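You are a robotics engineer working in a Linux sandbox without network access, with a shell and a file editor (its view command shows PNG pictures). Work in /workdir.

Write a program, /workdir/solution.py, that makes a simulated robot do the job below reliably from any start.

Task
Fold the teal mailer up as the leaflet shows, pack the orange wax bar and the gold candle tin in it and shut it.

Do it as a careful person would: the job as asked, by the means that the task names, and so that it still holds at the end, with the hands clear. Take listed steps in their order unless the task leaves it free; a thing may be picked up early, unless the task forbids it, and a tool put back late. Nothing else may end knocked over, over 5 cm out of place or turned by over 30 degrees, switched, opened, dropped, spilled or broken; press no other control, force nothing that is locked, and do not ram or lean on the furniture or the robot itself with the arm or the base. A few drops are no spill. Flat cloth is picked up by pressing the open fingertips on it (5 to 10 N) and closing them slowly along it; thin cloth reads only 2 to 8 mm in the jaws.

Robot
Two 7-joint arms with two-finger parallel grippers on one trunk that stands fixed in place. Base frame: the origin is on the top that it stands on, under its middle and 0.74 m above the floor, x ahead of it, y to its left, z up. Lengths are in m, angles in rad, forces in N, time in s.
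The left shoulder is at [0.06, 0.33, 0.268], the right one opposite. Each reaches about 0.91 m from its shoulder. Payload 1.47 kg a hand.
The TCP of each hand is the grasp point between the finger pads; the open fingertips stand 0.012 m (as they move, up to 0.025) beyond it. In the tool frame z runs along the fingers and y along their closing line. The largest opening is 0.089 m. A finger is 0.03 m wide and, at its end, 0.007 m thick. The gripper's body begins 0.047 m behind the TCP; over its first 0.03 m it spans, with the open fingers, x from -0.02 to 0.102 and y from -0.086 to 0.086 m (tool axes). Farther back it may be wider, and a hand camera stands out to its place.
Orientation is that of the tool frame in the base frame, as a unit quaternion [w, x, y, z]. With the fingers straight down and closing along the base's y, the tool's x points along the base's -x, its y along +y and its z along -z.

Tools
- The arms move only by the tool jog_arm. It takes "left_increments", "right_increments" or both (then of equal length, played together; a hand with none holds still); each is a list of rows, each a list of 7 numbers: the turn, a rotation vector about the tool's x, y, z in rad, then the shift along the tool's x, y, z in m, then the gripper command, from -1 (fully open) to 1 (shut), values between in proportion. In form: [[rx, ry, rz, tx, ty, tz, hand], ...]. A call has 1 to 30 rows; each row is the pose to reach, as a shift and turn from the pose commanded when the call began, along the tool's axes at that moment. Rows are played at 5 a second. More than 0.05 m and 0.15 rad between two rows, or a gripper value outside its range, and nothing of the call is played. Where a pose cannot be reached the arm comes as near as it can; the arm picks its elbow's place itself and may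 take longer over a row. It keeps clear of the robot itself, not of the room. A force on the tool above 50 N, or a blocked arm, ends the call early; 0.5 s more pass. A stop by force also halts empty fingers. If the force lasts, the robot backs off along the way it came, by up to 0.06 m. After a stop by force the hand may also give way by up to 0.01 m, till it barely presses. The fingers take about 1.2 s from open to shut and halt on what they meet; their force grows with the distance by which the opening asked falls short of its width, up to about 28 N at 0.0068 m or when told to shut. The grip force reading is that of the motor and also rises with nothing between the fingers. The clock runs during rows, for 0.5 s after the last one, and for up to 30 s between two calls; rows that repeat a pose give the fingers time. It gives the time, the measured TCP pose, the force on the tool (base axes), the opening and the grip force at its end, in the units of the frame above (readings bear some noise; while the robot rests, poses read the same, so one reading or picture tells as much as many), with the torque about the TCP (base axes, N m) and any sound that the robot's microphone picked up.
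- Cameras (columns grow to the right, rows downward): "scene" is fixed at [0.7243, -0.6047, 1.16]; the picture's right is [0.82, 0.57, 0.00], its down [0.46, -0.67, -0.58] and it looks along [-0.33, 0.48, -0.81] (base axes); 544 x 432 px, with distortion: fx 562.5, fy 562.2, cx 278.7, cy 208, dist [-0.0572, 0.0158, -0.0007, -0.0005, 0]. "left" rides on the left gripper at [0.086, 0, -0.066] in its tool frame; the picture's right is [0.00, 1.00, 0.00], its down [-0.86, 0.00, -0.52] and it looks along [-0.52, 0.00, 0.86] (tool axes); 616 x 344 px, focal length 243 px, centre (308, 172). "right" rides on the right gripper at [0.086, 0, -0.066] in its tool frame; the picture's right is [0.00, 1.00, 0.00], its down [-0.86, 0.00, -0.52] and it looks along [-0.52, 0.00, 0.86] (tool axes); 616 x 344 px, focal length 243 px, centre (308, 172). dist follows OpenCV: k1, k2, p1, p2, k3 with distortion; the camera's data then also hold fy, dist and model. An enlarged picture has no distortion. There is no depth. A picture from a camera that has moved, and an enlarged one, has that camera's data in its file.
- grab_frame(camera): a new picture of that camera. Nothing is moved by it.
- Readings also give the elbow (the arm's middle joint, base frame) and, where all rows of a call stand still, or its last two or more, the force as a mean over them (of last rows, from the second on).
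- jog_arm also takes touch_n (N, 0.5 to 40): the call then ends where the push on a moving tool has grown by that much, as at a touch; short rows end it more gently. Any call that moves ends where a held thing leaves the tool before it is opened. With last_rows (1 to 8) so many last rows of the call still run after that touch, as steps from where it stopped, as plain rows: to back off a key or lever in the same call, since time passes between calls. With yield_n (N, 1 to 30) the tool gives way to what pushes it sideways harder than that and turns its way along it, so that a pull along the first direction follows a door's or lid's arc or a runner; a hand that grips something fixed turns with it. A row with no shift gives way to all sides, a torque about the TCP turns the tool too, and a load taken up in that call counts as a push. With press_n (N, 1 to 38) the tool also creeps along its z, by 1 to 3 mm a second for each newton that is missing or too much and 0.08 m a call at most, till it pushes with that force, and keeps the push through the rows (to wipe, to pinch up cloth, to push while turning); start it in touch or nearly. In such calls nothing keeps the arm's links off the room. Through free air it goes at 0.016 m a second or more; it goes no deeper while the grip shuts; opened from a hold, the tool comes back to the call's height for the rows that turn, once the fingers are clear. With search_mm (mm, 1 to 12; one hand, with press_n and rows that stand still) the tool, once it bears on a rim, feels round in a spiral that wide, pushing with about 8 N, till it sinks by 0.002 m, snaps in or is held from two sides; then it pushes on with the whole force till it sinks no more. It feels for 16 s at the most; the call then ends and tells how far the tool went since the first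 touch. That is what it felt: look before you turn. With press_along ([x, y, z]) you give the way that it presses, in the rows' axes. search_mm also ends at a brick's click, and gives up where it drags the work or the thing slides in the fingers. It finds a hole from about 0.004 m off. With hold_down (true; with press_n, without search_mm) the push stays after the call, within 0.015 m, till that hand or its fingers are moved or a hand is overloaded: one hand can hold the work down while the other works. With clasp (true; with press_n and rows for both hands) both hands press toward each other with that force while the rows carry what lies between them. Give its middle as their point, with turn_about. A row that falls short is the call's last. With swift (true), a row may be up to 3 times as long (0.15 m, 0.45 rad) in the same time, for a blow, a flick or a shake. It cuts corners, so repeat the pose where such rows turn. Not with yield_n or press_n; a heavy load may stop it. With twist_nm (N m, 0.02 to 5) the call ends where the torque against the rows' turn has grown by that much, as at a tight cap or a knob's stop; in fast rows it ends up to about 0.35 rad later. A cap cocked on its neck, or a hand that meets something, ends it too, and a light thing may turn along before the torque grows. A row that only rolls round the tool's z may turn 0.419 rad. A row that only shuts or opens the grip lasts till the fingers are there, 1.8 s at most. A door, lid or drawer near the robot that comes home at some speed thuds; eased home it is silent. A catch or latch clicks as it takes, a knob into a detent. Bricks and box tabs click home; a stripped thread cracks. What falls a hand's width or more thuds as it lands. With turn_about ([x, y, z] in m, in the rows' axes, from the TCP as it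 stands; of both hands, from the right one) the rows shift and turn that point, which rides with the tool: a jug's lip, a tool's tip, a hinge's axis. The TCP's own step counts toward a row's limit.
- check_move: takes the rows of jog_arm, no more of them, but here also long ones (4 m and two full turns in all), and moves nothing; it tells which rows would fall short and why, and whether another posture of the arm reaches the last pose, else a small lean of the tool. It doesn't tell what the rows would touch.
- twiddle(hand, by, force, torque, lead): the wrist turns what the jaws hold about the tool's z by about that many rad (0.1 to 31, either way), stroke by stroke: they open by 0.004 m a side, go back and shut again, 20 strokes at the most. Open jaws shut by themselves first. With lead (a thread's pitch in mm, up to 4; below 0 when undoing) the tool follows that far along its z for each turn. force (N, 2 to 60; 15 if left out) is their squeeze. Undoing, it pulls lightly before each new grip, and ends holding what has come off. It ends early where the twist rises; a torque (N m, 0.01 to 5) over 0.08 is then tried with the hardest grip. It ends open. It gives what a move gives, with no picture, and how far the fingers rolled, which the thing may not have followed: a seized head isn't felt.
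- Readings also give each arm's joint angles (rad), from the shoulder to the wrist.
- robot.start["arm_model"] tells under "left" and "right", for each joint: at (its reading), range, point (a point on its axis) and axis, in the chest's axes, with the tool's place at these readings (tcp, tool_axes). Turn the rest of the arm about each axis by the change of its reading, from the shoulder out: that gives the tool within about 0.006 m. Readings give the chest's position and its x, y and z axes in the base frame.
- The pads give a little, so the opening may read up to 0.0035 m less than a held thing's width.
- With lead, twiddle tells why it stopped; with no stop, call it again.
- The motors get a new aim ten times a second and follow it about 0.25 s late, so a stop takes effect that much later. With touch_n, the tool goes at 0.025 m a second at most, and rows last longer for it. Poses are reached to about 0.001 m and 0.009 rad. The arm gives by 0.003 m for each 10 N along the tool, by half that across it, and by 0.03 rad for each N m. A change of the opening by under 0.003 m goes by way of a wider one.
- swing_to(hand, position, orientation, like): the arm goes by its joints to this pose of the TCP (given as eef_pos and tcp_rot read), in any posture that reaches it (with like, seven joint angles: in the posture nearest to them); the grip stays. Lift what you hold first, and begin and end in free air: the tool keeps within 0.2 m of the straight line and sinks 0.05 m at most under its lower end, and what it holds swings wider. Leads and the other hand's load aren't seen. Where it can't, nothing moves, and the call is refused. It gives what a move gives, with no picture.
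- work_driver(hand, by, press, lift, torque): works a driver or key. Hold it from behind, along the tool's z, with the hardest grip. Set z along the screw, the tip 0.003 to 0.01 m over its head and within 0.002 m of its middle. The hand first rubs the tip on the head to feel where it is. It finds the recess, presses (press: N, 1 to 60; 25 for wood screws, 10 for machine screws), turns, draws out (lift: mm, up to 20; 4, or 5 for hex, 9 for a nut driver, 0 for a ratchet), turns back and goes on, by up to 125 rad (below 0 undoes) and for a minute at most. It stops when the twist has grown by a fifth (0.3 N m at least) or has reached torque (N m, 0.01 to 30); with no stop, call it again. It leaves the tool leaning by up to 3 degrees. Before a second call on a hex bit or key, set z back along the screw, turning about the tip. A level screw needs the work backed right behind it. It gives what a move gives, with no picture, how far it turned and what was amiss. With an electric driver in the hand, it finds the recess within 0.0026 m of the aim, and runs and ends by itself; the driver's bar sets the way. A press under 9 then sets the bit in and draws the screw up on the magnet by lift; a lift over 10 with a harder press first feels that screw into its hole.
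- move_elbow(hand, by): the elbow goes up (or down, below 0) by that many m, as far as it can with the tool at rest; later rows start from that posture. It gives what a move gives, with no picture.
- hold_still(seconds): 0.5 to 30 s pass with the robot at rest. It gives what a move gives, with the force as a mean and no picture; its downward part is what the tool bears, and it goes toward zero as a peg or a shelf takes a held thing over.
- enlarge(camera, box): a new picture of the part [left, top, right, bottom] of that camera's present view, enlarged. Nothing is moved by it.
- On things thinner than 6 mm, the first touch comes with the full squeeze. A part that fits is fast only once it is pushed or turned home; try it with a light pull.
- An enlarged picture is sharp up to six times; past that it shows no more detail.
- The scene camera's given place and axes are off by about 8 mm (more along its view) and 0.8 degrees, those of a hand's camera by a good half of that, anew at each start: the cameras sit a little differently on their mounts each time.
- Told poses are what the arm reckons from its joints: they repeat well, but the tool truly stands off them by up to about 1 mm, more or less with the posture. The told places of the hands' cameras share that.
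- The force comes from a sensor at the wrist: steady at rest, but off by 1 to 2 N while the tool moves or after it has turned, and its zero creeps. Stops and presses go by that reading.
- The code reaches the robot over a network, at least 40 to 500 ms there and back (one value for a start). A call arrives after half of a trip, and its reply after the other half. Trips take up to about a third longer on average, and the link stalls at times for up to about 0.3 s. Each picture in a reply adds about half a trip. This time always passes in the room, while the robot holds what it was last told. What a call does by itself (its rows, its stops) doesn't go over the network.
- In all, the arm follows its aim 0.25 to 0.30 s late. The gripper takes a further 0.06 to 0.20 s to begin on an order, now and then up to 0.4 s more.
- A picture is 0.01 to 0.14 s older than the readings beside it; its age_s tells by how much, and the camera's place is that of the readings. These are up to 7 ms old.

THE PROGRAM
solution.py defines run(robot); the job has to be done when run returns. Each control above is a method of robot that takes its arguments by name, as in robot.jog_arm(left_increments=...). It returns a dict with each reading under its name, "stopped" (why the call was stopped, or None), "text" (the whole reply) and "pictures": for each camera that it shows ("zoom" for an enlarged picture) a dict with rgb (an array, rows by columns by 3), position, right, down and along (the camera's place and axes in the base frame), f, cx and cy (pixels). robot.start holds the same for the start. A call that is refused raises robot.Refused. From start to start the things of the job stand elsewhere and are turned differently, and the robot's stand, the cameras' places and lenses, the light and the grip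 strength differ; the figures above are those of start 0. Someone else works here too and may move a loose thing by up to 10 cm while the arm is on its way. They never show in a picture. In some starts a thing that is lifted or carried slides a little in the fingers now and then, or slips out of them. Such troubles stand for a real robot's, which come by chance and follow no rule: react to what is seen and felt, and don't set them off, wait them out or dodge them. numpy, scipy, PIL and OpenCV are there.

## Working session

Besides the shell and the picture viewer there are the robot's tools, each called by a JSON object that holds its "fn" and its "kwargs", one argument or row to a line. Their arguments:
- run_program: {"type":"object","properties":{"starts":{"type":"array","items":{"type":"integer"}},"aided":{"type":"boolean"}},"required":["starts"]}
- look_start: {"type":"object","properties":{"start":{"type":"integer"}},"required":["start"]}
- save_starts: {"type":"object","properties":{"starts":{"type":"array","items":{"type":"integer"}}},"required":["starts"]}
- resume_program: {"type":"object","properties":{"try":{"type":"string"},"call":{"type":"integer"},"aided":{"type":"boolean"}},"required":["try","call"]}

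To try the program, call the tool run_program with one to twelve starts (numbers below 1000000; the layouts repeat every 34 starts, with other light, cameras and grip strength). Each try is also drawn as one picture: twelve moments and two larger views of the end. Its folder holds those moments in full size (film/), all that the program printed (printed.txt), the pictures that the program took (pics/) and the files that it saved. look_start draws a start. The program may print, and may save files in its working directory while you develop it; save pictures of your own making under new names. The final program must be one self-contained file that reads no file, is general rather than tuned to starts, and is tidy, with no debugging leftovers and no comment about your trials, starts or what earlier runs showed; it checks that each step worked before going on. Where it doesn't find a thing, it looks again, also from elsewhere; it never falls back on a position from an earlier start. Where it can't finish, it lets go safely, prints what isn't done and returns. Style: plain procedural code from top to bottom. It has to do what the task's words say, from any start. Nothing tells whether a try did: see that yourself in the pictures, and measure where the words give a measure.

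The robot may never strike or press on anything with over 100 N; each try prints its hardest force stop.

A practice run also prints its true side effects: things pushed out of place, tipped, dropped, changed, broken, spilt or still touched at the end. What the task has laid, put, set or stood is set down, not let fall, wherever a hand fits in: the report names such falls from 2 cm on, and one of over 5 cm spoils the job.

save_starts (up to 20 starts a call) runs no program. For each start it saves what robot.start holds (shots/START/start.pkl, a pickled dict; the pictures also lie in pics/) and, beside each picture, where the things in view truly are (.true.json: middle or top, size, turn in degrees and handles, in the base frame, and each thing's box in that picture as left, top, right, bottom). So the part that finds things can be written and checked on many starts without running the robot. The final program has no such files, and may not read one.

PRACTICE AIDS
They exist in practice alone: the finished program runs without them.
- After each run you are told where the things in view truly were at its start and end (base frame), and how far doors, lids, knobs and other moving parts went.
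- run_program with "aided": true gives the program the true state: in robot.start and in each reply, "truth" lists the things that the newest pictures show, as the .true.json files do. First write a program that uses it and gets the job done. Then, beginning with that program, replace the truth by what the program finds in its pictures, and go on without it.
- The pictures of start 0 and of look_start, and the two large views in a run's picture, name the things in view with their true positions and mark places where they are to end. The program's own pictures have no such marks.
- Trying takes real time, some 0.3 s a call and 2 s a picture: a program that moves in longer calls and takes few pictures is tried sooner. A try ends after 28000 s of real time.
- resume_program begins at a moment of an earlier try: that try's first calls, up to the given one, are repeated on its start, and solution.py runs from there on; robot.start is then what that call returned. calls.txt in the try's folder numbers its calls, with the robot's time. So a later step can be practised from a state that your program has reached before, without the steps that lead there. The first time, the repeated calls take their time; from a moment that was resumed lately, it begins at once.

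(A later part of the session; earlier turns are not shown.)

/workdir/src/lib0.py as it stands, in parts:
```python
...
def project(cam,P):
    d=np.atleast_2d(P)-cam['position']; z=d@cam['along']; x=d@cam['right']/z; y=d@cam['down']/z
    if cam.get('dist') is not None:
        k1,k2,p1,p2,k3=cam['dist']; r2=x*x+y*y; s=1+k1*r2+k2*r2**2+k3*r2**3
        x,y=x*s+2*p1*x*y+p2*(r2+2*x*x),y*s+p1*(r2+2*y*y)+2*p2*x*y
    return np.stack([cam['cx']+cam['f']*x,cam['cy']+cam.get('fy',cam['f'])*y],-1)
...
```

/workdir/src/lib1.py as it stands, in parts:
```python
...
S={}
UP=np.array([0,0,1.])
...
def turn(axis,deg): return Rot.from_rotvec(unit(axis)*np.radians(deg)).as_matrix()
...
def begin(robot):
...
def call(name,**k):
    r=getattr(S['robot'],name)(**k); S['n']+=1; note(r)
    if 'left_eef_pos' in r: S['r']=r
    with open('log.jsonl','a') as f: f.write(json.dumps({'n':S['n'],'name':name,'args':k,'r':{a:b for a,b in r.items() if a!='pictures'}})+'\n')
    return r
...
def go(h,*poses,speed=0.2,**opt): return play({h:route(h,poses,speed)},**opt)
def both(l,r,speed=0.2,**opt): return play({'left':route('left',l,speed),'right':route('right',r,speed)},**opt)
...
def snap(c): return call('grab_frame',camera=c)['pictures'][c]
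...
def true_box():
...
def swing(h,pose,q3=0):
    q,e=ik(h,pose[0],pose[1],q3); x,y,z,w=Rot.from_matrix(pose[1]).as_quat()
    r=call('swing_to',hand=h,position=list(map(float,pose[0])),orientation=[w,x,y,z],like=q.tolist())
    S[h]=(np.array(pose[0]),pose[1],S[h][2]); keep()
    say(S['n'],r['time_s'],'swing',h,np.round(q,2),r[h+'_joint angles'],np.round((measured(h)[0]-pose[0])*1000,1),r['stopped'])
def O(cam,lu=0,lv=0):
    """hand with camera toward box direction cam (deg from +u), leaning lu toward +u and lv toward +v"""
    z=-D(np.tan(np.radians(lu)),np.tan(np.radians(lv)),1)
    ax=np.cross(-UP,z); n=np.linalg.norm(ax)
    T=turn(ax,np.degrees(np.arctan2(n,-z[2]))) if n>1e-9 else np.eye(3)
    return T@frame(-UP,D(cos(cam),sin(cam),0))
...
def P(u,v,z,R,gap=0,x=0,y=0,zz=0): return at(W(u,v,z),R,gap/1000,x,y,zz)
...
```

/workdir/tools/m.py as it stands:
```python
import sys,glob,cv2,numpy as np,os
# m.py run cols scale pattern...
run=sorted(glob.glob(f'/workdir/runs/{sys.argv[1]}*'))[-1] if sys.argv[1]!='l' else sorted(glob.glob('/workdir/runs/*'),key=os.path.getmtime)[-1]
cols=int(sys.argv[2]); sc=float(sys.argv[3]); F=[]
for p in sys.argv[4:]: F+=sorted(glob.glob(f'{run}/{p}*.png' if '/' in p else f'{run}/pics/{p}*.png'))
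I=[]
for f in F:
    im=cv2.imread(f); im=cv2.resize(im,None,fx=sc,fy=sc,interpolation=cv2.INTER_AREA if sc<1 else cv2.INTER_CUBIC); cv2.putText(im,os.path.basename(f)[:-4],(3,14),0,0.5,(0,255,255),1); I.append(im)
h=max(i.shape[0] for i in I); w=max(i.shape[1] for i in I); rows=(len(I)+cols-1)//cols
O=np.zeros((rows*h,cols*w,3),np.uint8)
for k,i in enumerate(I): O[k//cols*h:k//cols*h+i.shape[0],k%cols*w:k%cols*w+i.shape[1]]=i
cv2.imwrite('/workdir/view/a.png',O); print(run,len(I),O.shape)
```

```bash
cd /workdir && grep -h "drag ratio" runs/*/say.txt runs/*/printed.txt | cut -c1-18 | tr '\n' ' '; grep -l "drag ratio" runs/*/say.txt; for e in 2 3 4 5 6 7 8; do echo "## e$e"; sed -n '/def run/,$p' src/e$e.py | cut -c1-170 | head -16; done
```

```text
drag ratio 0.56843 drag ratio 0.35833 drag ratio 0.25443 drag ratio 0.75901 drag ratio 0.52065 drag ratio 0.60194 runs/022_start5/say.txt
runs/023_start5/say.txt
## e2
def run(robot):
    begin(robot); true_box()
    Dn=frame([0,0,-1],D(0,1,0))
    go('right',tip(W(0,0,60),Dn,0.089),tip(W(0,0,12),Dn,0.089))
    say(call('check_move',right_increments=[[0,0,0,0,0.1,-0.1,0]]))
    say(call('check_move',right_increments=[[0,0,0,0.25,0.0,-0.1,0]])['text'])
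    go('right',tip(W(0,0,-5),Dn,0.089),speed=0.01,touch_n=3)
    go('right',S['right'])
    for z in (3,2,1,0,-1): go('right',tip(W(0,0,z),Dn,0.089))
    for v in (-10,-30,-60): go('right',tip(W(0,v,-1),Dn,0.089),speed=0.04)
    go('right',tip(W(-60,-60,-1),frame([0,0,-1],[-1,0,0]),0.089),speed=0.04)
    go('right',tip(W(-60,-60,30),frame([0,0,-1],[-1,0,0]),0.089),speed=0.04)
    true_box()
    go('right',tip(W(0,0,20),Dn,0))
    go('right',tip(W(0,0,20),Dn,0))
    for z in (5,4,3,2,1,0): go('right',tip(W(0,0,z),Dn,0))
## e3
def run(robot):
    begin(robot); true_box()
    go('left',([0.42,0.2,0.3],S['left'][1],0))
    swing('left',tip(W(120,-40,150),O(-90,25)))
    swing('right',tip(W(-130,-100,150),O(-90,0)))
    both([tip(W(60,0,150),O(-90,25)),tip(W(60,0,15),O(-90,25))],[tip(W(-60,-145,60),O(-90)),tip(W(-60,-145,10),O(-90))])
    both([tip(W(60,0,2),O(-90,25))],[tip(W(-60,-145,5),O(-90))],speed=0.02)
    go('right',tip(W(-60,-145,-4),O(-90)),speed=0.01,touch_n=2)
    for v in (-138,-135,-134,-133,-132): go('right',tip(W(-60,v,0.8),O(-90)))
    for a in (3,6,10,20,30): go('right',tip(W(-60,-56.5-15-60.5*cos(a),0.8+55*sin(a)),O(-90)))
    zoom(W(0,0,0),0.25)
    def push(a,h=25):
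        return tip(W(-60,-56.5-15-1.5/sin(a)-h/np.tan(np.radians(a)),h+1.5),O(-90))
    for a in (40,60,50,40,30,25,60,75,90,80,70,60,50,40,30): go('right',push(a),speed=0.05)
    zoom(W(0,0,0),0.25)
    call('hold_still',seconds=10); say(angles())
## e4
def run(robot):
    begin(robot); true_box()
    go('left',([0.42,0.15,0.3],S['left'][1],0.07))
    swing('right',tip(W(-200,-100,150),O(-90,0)))
    swing('left',tip(W(40,-100,150),O(-90,0),0.07))
    both([tip(W(20,0,15),O(-90),0.07)],[tip(W(-245,0,30),O(-90,0,-20))])
    go('left',tip(W(20,0,-3),O(-90),0.07),speed=0.02)
    E=-229
    for name,R,gap,x,y,z0 in (('outer0',O(-90),0,0,7,0.3),('pad',O(-90,0),0.06,0,-30,3.5),('outer15',O(-90,-15),0,0,7,3.6),('corner',O(-135,0),0,-15,7,0.3),('inlean',O(-9
        true_box()
        if R[:,1]@D(1,0,0)<0: y=-y
        say(name)
        if name=='pad': R=O(-90,-8); z0=1.2
        if name=='outer15': continue
        go('right',at(W(E-10,0,25),R,gap,x,y)); go('right',S['right'],S['right'],S['right'],at(W(E-5,0,z0),R,gap,x,y),speed=0.03)
        for d in (-1,0,1,2): go('right',at(W(E+d,0,z0),R,gap,x,y),speed=0.01)
## e5
def run(robot):
    begin(robot); true_box()
    go('left',([0.42,0.15,0.3],S['left'][1],0.08))
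    swing('right',tip(W(-100,-130,150),O(-90,0)))
    swing('left',tip(W(120,-100,150),O(-90,0),0.08))
    R=O(-90)
    both([tip(W(115,0,15),O(-90,0,-20),0.08)],[tip(W(-50,-145,30),R)])
    both([at(W(115,-15,-4),O(-90,0,-20),0.08,15)],[at(W(-50,-125,0.5),R,0,-15)],speed=0.02)
    def edge(a,r=60.5): return at(W(-50,-56.5-r*cos(a),0.5+(r-3)*sin(a)),R,0,-15)
    def push(a,h=25): return at(W(-50,-56.5-1.5/sin(a)-h/np.tan(np.radians(a)),h+1.5),R,0,-15)
    go('right',edge(0),speed=0.01)
    go('right',*[edge(a) for a in range(2,31,2)],speed=0.02)
    go('right',push(30,25),push(30,4),speed=0.05)
    go('right',push(5,4),speed=0.05)
    go('right',push(60,20),speed=0.05)
    go('right',push(5,4),speed=0.05)
## e6
def run(robot):
    begin(robot); true_box()
    for name,R,gap,x,y,z0,d in (('side',O(-90),0,-15,0,-0.3,2.5),('side4',O(-90),0,-15,0,-0.3,4.5),('outer',O(-180),0,0,-7,-0.3,3),('pad',O(-180,0,-6),0.05,0,25,0.5,3)):
        say(name, R[:,1]@D(0,1,0))
        if R[:,1]@D(0,1,0)>0: y=-y
        def edge(a,r=62.5-d): return at(W(-50,-56.5-r*cos(a),z0+r*sin(a)),R,gap,x,y)
        go('right',at(W(-50,-130,20),R,gap,x,y))
        go('right',at(W(-50,-124,z0+0.5),R,gap,x,y),edge(0),speed=0.02)
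        for a in (1,2,4,8,15): go('right',edge(a),speed=0.02)
        go('right',at(W(-50,-130,20),R,gap,x,y))
## e7
def run(robot):
    begin(robot); true_box()
    go('left',tip(W(115,0,25),O(-90,0,-20),0.08),at(W(80,10,12),O(0,12),0.07,15))
    go('left',at(W(80,10,-5),O(0,12),0.07,15),speed=0.03)
    true_box()
    R=O(-180,0,-8); gap=0.03; y=-15; z0=0.7
    def edge(a,r=62): return at(W(-45,-56.5-r*cos(a),z0+r*sin(a)),O(-180,0,-8-a),gap,0,y)
    go('right',at(W(-45,-130,20),R,gap,0,y))
    go('right',at(W(-45,-124,z0+0.5),R,gap,0,y),edge(0),speed=0.02)
    p=lambda: dict(press_n=6,press_along=list(S['right'][1].T@D(0,1,0)))
    play({'right':[S['right']]*5},**p())
    off=S['right'][0]-edge(0)[0]
    sh=lambda q:(q[0]+off,q[1],q[2])
    play({'right':[sh(edge(a)) for a in (0,0,1,2,4,6,8,10,12,14,16,19,22,25)]},**p())
    if ang('F')<15: return
    Q=O(-180,0,-35)
## e8
def run(robot):
    begin(robot); true_box()
    U,V=D(1,0,0),D(0,1,0)
    def Rr(lean): return turn(U,lean)@O(-180)
    def E(a,r,u=-45): return W(u,-56.5-r*cos(a)-1.5*sin(a),1.5+r*sin(a)-1.5*cos(a))
    A=lambda p,R: at(p,R,0.089,0,-44.5)
    R=Rr(2.5)
    go('right',A(W(-45,-130,20),R),*[A(W(-45,-130,20),R)]*4); true_box()
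    go('right',A(W(-45,-124,0.4),R),A(E(-0.4,58),R),speed=0.02)
    for k in range(0,42,6):
        play({'right':[A(E(k+a,58),R) for a in (1.5,3,4.5,6)]})
        if ang('F')<k-3: break
    go('right',A(E(k,75),R),speed=0.03)
    if ang('F')<8: return
    Q=O(-180,0,-20)
    def push(a,r=48): return at(W(-45,-56.5-r*cos(a)-1.5*sin(a),max(5.5,1.5+r*sin(a)-1.5*cos(a))),Q,0,0,7)
```

```bash
cd /workdir && f=$(grep -l "^side4" runs/*/say.txt | head -1); echo $f; cut -c1-150 $f | awk 'NR<=5 || (NR>=10 && NR<=14) || (NR>=19 && NR<=23)'; python - <<'E'
import json
d=json.load(open('/workdir/shots/5/pics/000_scene.true.json'))
print({k:v for k,v in d.items() if k!='things'})
for t in d['things']:
    if 'right' in t['name'] or 'tuck' in t['name']: print({k:v for k,v in t.items() if k in ('name','size','centre','pivot')})
E
```

```text
runs/010_start5/say.txt
side -5.807824349220834e-17
1 15.0  r e(0.1 0.4 0.2) Fl(1.5 6.5 17.2) Fr(4.2 -1.4 -0.5) |  M248,-40,2 86  
2 17.6  r e(-0.3 -2.2 0.8) Fl(1.2 6.4 16.7) Fr(3.7 -5.8 -0.6) |  M247,-39,2 86  
3 18.6  r e(-0.3 -2.1 0.1) Fl(1.2 6.4 17.0) Fr(2.8 -5.6 -1.1) | F=1 M247,-39,2 86  
4 19.5  r e(-0.5 -2.0 0.3) Fl(1.0 6.2 16.6) Fr(2.9 -6.0 -1.1) | F=2 M247,-39,2 86  
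side4 -5.807824349220834e-17
9 24.4  r e(0.2 0.1 0.4) Fl(1.0 5.8 16.4) Fr(4.1 -1.2 -0.8) |  M247,-39,2 86  
10 26.9  r e(-0.2 -2.8 1.1) Fl(1.4 5.7 16.3) Fr(2.6 -6.6 -0.9) | F=1 M246,-39,2 85  
11 27.9  r e(-0.4 -2.1 0.7) Fl(1.3 5.7 16.1) Fr(1.7 -6.7 -1.2) | F=1 M246,-39,2 85  
12 28.8  r e(-0.4 -2.0 -0.2) Fl(1.5 5.6 16.0) Fr(2.6 -5.6 -1.3) | F=2 M246,-39,2 85  
outer 1.0
17 36.1  r e(-0.2 0.5 0.3) Fl(1.3 5.4 16.0) Fr(2.5 -0.6 -0.5) | rt=0 M245,-39,2 85  
18 38.6  r e(0.2 -0.1 0.4) Fl(1.4 5.2 16.0) Fr(2.3 -1.7 -0.3) | rt=0 M246,-39,2 85  
19 39.5  r e(0.2 -0.2 -0.6) Fl(1.4 5.1 15.7) Fr(2.3 -1.5 -0.4) | rt=0 M246,-39,2 85  
20 40.5  r e(0.4 -0.3 -0.6) Fl(1.2 5.3 15.9) Fr(2.7 -1.2 -0.7) | F=1 rt=0 M246,-39,2 85  
{'time_s': 0.0}
{'name': 'teal mailer right front ear', 'centre': [0.342, 0.075, 0.002], 'pivot': [0.342, 0.05, 0.002]}
{'name': 'teal mailer right outer wall', 'centre': [0.256, 0.09, 0.002], 'pivot': [0.254, 0.059, 0.002]}
{'name': 'teal mailer right wall top', 'centre': [0.258, 0.125, 0.002], 'pivot': [0.258, 0.122, 0.002]}
{'name': 'teal mailer right inner wall', 'centre': [0.26, 0.159, 0.002], 'pivot': [0.258, 0.128, 0.002]}
{'name': 'teal mailer right back ear', 'centre': [0.169, 0.086, 0.002], 'pivot': [0.165, 0.061, 0.002]}
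```

```bash
cd /workdir && cat > src/e21.py <<'E'
def run(robot):
    begin(robot); S['box']=(np.zeros(3),turn(UP,90)); S['joints']='right'
    V=lambda x,y,z,R:(np.array([x,y,z]),R,0.089)
    swing('right',V(0.34,-0.22,0.28,O(-90))); swing('left',V(0.34,0.14,0.28,O(-90)))
    snap('left'); snap('right'); snap('scene')
    both([V(0.26,0.10,0.24,O(0))],[V(0.26,-0.22,0.24,O(180))]); snap('left'); snap('right')
    true_box()
    both([V(0.45,0.25,0.28,O(-90))],[P(-20,40,200,O(-90,0,15),89)]); snap('right')
    for b in ([100,0,320,160],[300,0,520,160],[200,100,420,260]): call('enlarge',camera='right',box=b)
    def ear(s,out,z): return P(s*(145+out),-90,z+2.4,O(90-90*s,0,-20),0,-15)
    go('right',P(-100,-60,150,O(-150,0,-10)),ear(-1,8,30))
    go('left',ear(1,8,130),ear(1,8,30)); true_box(); snap('left'); snap('right')
    both([ear(1,8,0),ear(1,-2.5,0)],[ear(-1,8,0),ear(-1,-2.5,0)],speed=0.03)
    c,B=S['box']; a=np.degrees(np.arctan2(B[1,0],B[0,0]))
    for k in (0.25,0.5,0.75,1):
        S['box']=(c+(np.array([0.22,-0.12,0])-c)*k,turn(UP,a+(90-a)*k))
        both([ear(1,-2.5,0)],[ear(-1,-2.5,0)],speed=0.04)
    both([ear(1,8,0),ear(1,8,60)],[ear(-1,8,0),ear(-1,8,60)])
E
tools/b e21
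```

```text
(no output)
```

{"fn": "run_program", "kwargs": {
  "starts": [13],
  "aided": true
}}

```text
start 13: the program ran to its end; ended at 36 s after 23 calls; force stops 0; side effects: none; picture: runs/041_start13/film.png
truly, at the start (base frame, m): teal mailer middle [0.182, -0.13, 0.002], turned 60.0 degrees; orange wax bar middle [0.078, 0.227, 0.009], turned -34.0 degrees; teal mailer inside top [0.179, -0.128, 0.003], turned 60.0 degrees; gold candle tin middle [0.229, 0.197, 0.01], turned 6.0 degrees; teal mailer right front ear middle [0.317, -0.07, 0.002], turned to -0.0 degrees (shut 90.0, open 0.0); teal mailer front wall middle [0.258, -0.174, 0.002], turned to 0.0 degrees (shut 90.0, open 0.0); teal mailer right inner wall middle [0.282, 0.042, 0.002], turned to 0.0 degrees (shut 90.0, open 0.0); teal mailer right outer wall middle [0.247, -0.018, 0.002], turned to -0.0 degrees (shut 90.0, open 0.0); teal mailer right wall top middle [0.265, 0.013, 0.002], turned to 0.0 degrees (shut 90.0, open 0.0); teal mailer left front ear middle [0.197, -0.277, 0.002], turned to -0.0 degrees (shut 90.0, open 0.0); teal mailer left outer wall middle [0.117, -0.243, 0.002], turned to 0.0 degrees (shut 90.0, open 0.0); teal mailer right back ear middle [0.167, 0.017, 0.002], turned to 0.0 degrees (shut 90.0, open 0.0); teal mailer back wall middle [0.106, -0.086, 0.002], turned to -0.0 degrees (shut 90.0, open 0.0); teal mailer left wall top middle [0.1, -0.273, 0.002], turned to 0.0 degrees (shut 90.0, open 0.0)
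truly, at the end (base frame, m): teal mailer middle [0.224, -0.12, 0.002], turned 82.0 degrees; teal mailer inside top [0.22, -0.119, 0.003], turned 82.0 degrees; teal mailer left front ear middle [0.294, -0.25, 0.002], turned to 0.0 degrees (shut 90.0, open 0.0); teal mailer right front ear middle [0.326, -0.012, 0.001], turned to 0.0 degrees (shut 90.0, open 0.0); teal mailer right wall top middle [0.246, 0.044, 0.002], turned to 0.0 degrees (shut 90.0, open 0.0); teal mailer right inner wall middle [0.251, 0.078, 0.002], turned to 0.0 degrees (shut 90.0, open 0.0); teal mailer right outer wall middle [0.242, 0.009, 0.002], turned to 0.2 degrees (shut 90.0, open 0.0); teal mailer left wall top middle [0.203, -0.283, 0.002], turned to 0.0 degrees (shut 90.0, open 0.0); teal mailer left outer wall middle [0.207, -0.249, 0.002], turned to -0.2 degrees (shut 90.0, open 0.0); teal mailer left inner wall middle [0.198, -0.317, 0.002], turned to -0.0 degrees (shut 90.0, open 0.0); teal mailer front wall middle [0.311, -0.131, 0.001], turned to -0.6 degrees (shut 90.0, open 0.0); teal mailer right back ear middle [0.155, 0.011, 0.002], turned to 0.1 degrees (shut 90.0, open 0.0); teal mailer left back ear middle [0.123, -0.227, 0.002], turned to 0.0 degrees (shut 90.0, open 0.0); teal mailer back wall middle [0.137, -0.108, 0.002], turned to -0.0 degrees (shut 90.0, open 0.0); teal mailer right lid wing middle [0.066, 0.013, 0.002], turned to 0.2 degrees (shut 90.0, open 0.0); thumb nut middle [0.193, -0.515, 0.008], turned -90.0 degrees
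truly, parts that move: teal mailer right front ear turns from 90 (shut) to 0 (open) degrees: -0 at the start, -0.1 to -0 on the way, 0 at the end; teal mailer front wall turns from 90 (shut) to 0 (open) degrees: 0 at the start, -2.6 to 0 on the way, -0.6 at the end; teal mailer right inner wall turns from 90 (shut) to 0 (open) degrees: 0 at the start, 0 to 0 on the way, 0 at the end; teal mailer right outer wall turns from 90 (shut) to 0 (open) degrees: -0 at the start, -0 to 0.2 on the way, 0.2 at the end; teal mailer right wall top turns from 90 (shut) to 0 (open) degrees: 0 at the start, 0 to 0 on the way, 0 at the end; teal mailer left front ear turns from 90 (shut) to 0 (open) degrees: -0 at the start, -0.2 to -0 on the way, 0 at the end; teal mailer left outer wall turns from 90 (shut) to 0 (open) degrees: 0 at the start, -0.2 to 0 on the way, -0.2 at the end; teal mailer right back ear turns from 90 (shut) to 0 (open) degrees: 0 at the start, 0 to 0.1 on the way, 0.1 at the end
```

```bash
cd /workdir && tools/s 260; python tools/m.py l 3 0.8 '0[0-9][1-9]*' '0[1-9]0*'
```

```text
/workdir/runs/041_start13
02:46:34
1 3.9 swing right [ 0.37 -0.62  0.    2.44  0.    1.32  0.37] [0.365, -0.616, 0.007, 2.442, 0.005, 1.314, 0.37] [0.2 0.2 0. ] None
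2 8.5 swing left [ 0.6  -0.48  0.    2.34 -0.    1.28  0.6 ] [0.562, -0.476, 0.028, 2.342, 0.012, 1.276, 0.583] [0.2 0.1 0.1] None
6 12.1  l e(-0.3 0.1 -0.4) r e(0.0 -0.2 -0.2) Fl(0.1 -4.7 -0.7) Fr(-0.1 0.1 0.1) (0.0 -1.0 0.3 2.7 0.3 1.4 1.8) |  M182,-130,2 60  
9 16.4  l e(0.6 -0.5 0.2) r e(-0.4 0.5 0.3) Fl(4.1 -5.5 -1.3) Fr(-0.1 -0.2 0.1) (0.6 -1.1 0.7 2.8 0.4 1.4 1.4) |  M182,-130,2 60  
14 20.1  r e(20.3 10.5 35.6) r(6.9 -66.0 149.9) Fl(3.7 -6.0 -1.0) Fr(0.3 -0.1 -0.2) (-0.1 -1.0 0.1 3.1 0.2 1.3 1.8) |  M182,-130,2 60  ["row 13 (row 13: the arm would meet the robot's body; short by 0.014 m and 0.052 rad)"]
15 23.9  l e(0.2 -0.1 -0.4) Fl(3.5 -5.3 -1.1) Fr(-0.0 0.1 -0.1) (-0.1 -1.0 0.1 3.1 0.2 1.3 1.8) |  M182,-130,2 60  
18 28.1  l e(0.6 -0.1 0.1) r e(-0.3 -1.3 1.7) Fl(6.0 -5.1 -1.1) Fr(-3.5 -0.5 6.1) (0.4 -0.6 -0.8 3.1 -0.5 0.9 2.3) |  M180,-132,2 59  
19 29.9  l e(0.2 -0.2 0.1) r e(0.5 -0.8 1.2) Fl(3.0 -5.2 -1.4) Fr(0.1 2.9 8.4) (0.7 -0.5 -0.9 3.0 -0.4 0.8 2.2) |  M191,-129,2 65  
20 31.6  l e(-0.2 0.6 -0.2) r e(-0.1 -0.2 1.5) Fl(1.9 -5.4 -1.0) Fr(-1.2 1.4 6.2) (0.9 -0.3 -1.0 2.9 -0.2 0.8 2.0) |  M202,-126,2 71  
21 33.2  l e(-0.1 0.1 0.1) r e(0.4 -0.5 1.3) Fl(1.3 -4.9 -1.4) Fr(-1.2 2.2 6.6) (1.1 -0.1 -1.0 2.8 -0.0 0.8 1.8) |  M213,-121,2 76  
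22 34.8  l e(0.1 -0.5 0.0) r e(0.7 -0.9 1.2) Fl(0.3 -5.0 -1.2) Fr(-1.1 1.7 4.8) (1.1 0.0 -1.0 2.7 0.1 0.8 1.6) | F=-3 M223,-117,3 83  
23 36.0  l e(0.9 -0.1 0.0) r e(0.0 -0.8 -0.7) Fl(0.5 -4.9 -1.5) Fr(-0.2 -0.3 -0.1) (1.1 -0.3 -1.0 2.6 -0.2 1.0 1.9) |  M224,-120,2 82  
/workdir/runs/041_start13 11 (1384, 1479, 3)
```

View /workdir/view/a.png

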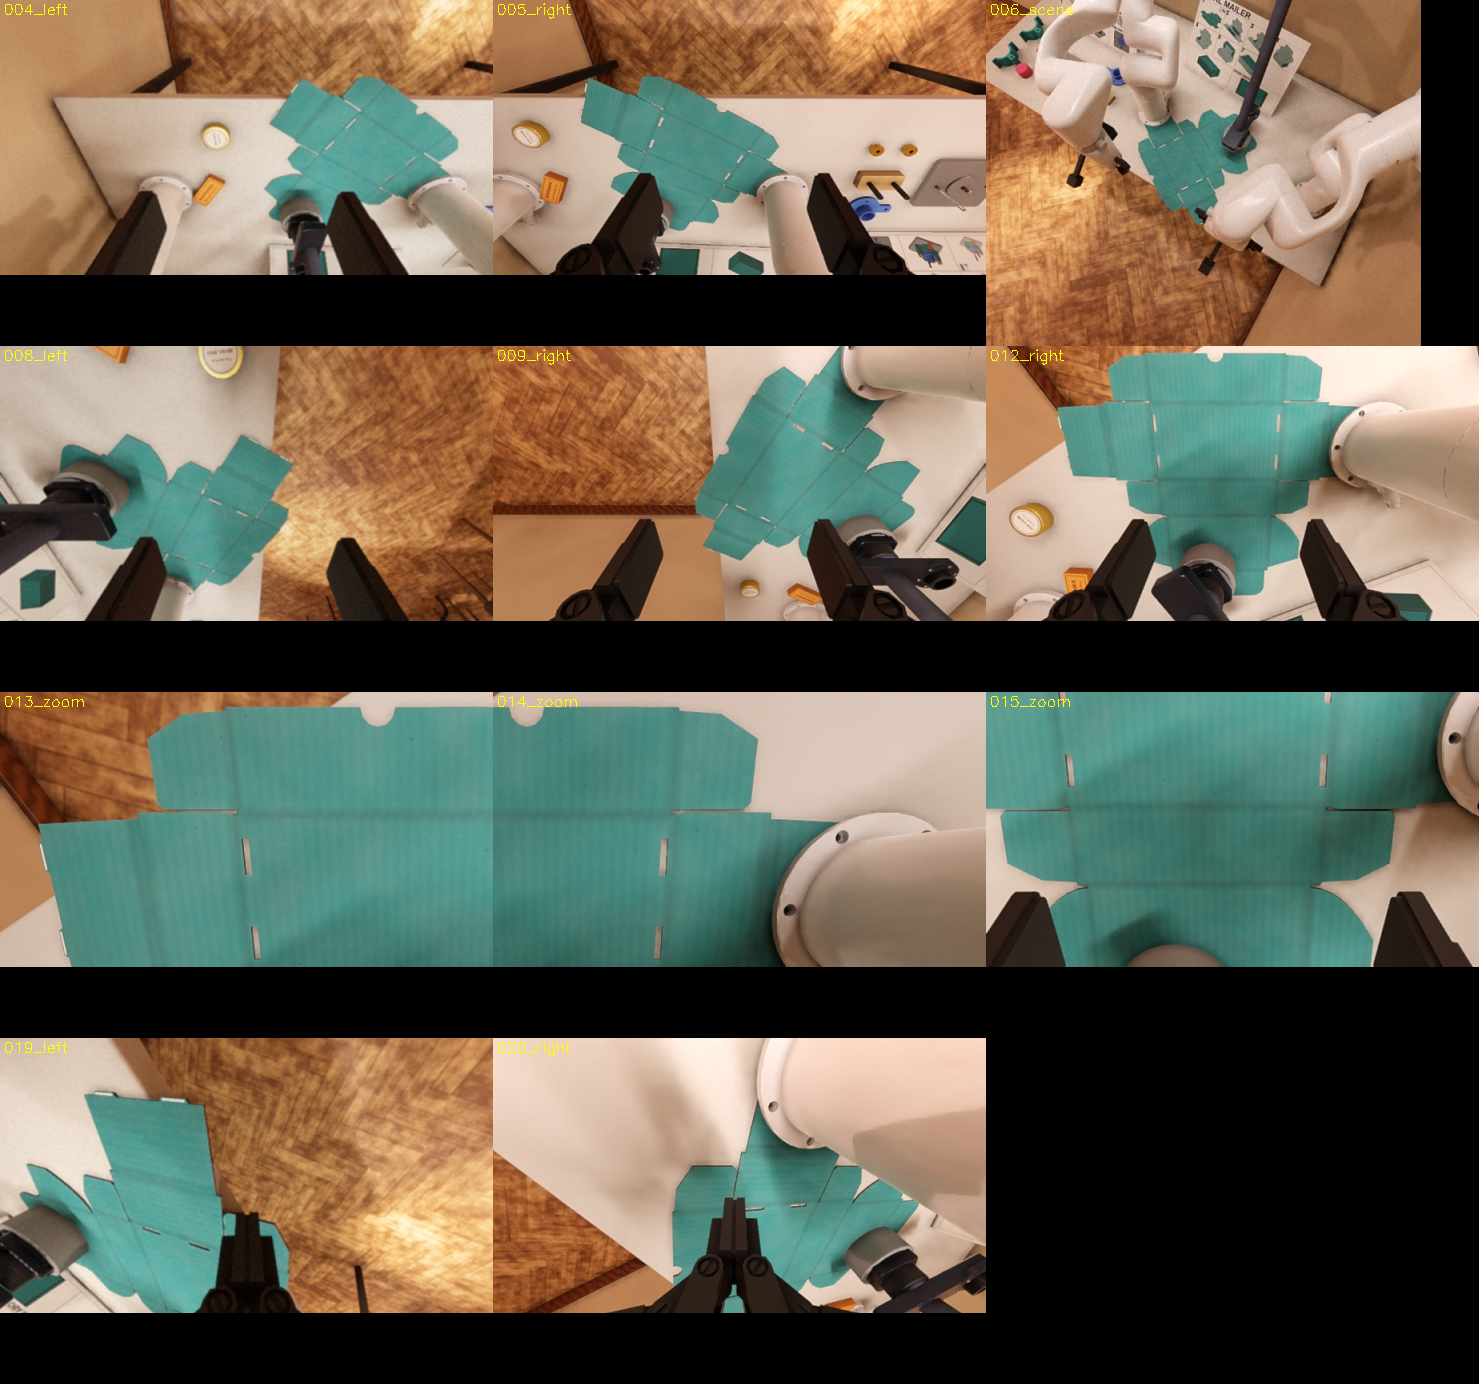

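```bash
cd /workdir && cat > tools/ld.py <<'E'
import json,glob,cv2,numpy as np
def load(f):
    d=json.load(open(f[:-4]+'.json')); d={k:(np.array(v) if isinstance(v,list) else v) for k,v in d.items()}
    d['rgb']=cv2.imread(f)[:,:,::-1].copy(); return d
E
cat > /tmp/o.py <<'E'
import sys; sys.path[:0]=['src','tools']
from lib0 import *
from ld import *
from scipy.optimize import least_squares
from scipy import ndimage as ni
half=[(10,-119),(95,-119),(145,-100),(145,-62)]
seg=[((15,-119),(93,-119)),((145,-100),(145,-65)),((147,-56.5),(166,-56.5)),((171,-54.5),(226,-54.5)),((171,54.5),(226,54.5)),((147,56.5),(166,56.5)),((145,65),(145,100)),((229,-12),(229,12)),((229,-52),(229,-42)),((229,52),(229,42)),((0,284),(55,284))]
pts=np.array([(s*p[0],p[1],3) for a,b in seg for p in np.linspace(a,b,8) for s in (1,-1)])/1000
out=[]
for f,c,yaw in (('runs/041_start13/pics/012_right.png',(0.182,-0.13),60),(glob.glob('shots/17/pics/000_scene.png')[0],(0.291,-0.129),93),('shots/14/pics/000_scene.png',(0.183,-0.141),102),('shots/9/pics/000_scene.png',(0.214,-0.101),92)):
    cam=load(f); im=cam['rgb'].astype(float); w=im[im.min(2)>np.percentile(im.min(2),80)].mean(0); im=im/w*w.mean(); t=(im[...,1]-im[...,0])/(im[...,1]+im[...,0]+20)
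    m=cv2.resize(t,None,fx=3,fy=3)>0.1; sd=(ni.distance_transform_edt(~m)-ni.distance_transform_edt(m))/3
    def pr(x,P): return project(cam,Rot.from_rotvec(x[3:]).apply(Rot.from_euler('z',yaw,degrees=True).apply(P))+np.r_[c,0]+x[:3])
    def res(x): uv=pr(x,pts)*3+1; return np.r_[ni.map_coordinates(sd,uv.T[::-1],order=1,mode='nearest'),x[2]*100,x[3:5]*50]
    x=np.zeros(6)
    for fs in (5,2,0.5): x=least_squares(res,x,loss='cauchy',f_scale=fs,x_scale=0.01).x
    print(x,np.median(np.abs(res(x))))
    U,V=np.meshgrid(np.arange(-240,240,.5),np.arange(-130,295,.5)); P=np.stack([U,V,0*U+3],-1).reshape(-1,3)/1000
    uv=pr(x,P).reshape(U.shape+(2,)).astype(np.float32); o=cv2.remap(cam['rgb'][:,:,::-1],uv[...,0],uv[...,1],cv2.INTER_CUBIC)
    if '012' in f:
        for z in ('015','014','013'):
            cam=load(f.replace('012_right',z+'_zoom')); uv=pr(x,P).reshape(U.shape+(2,)).astype(np.float32); q=cv2.remap(cam['rgb'][:,:,::-1],uv[...,0],uv[...,1],cv2.INTER_NEAREST); o[q.sum(2)>0]=q[q.sum(2)>0]
    o[20::40,::40]=(0,0,255); o[21::40,::40]=(0,0,255); o[20::40,1::40]=(0,0,255); o[21::40,1::40]=(0,0,255)
    out.append(o)
cv2.imwrite('view/a.png',np.hstack([out[0],out[3]]))
E
python /tmp/o.py
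```

```text
[ 0.0014  0.0031 -0.0029 -0.0011  0.0011  0.0001] 1.473627621678304
[-0.0036 -0.0062 -0.0163 -0.034   0.0567 -0.017 ] 0.5383616922101357
[ 0.0038  0.0017 -0.0064 -0.0012  0.0103  0.0031] 0.550327101996872
[ 0.0025  0.0065  0.0068 -0.0005  0.0248 -0.0051] 0.7954800427314694
```

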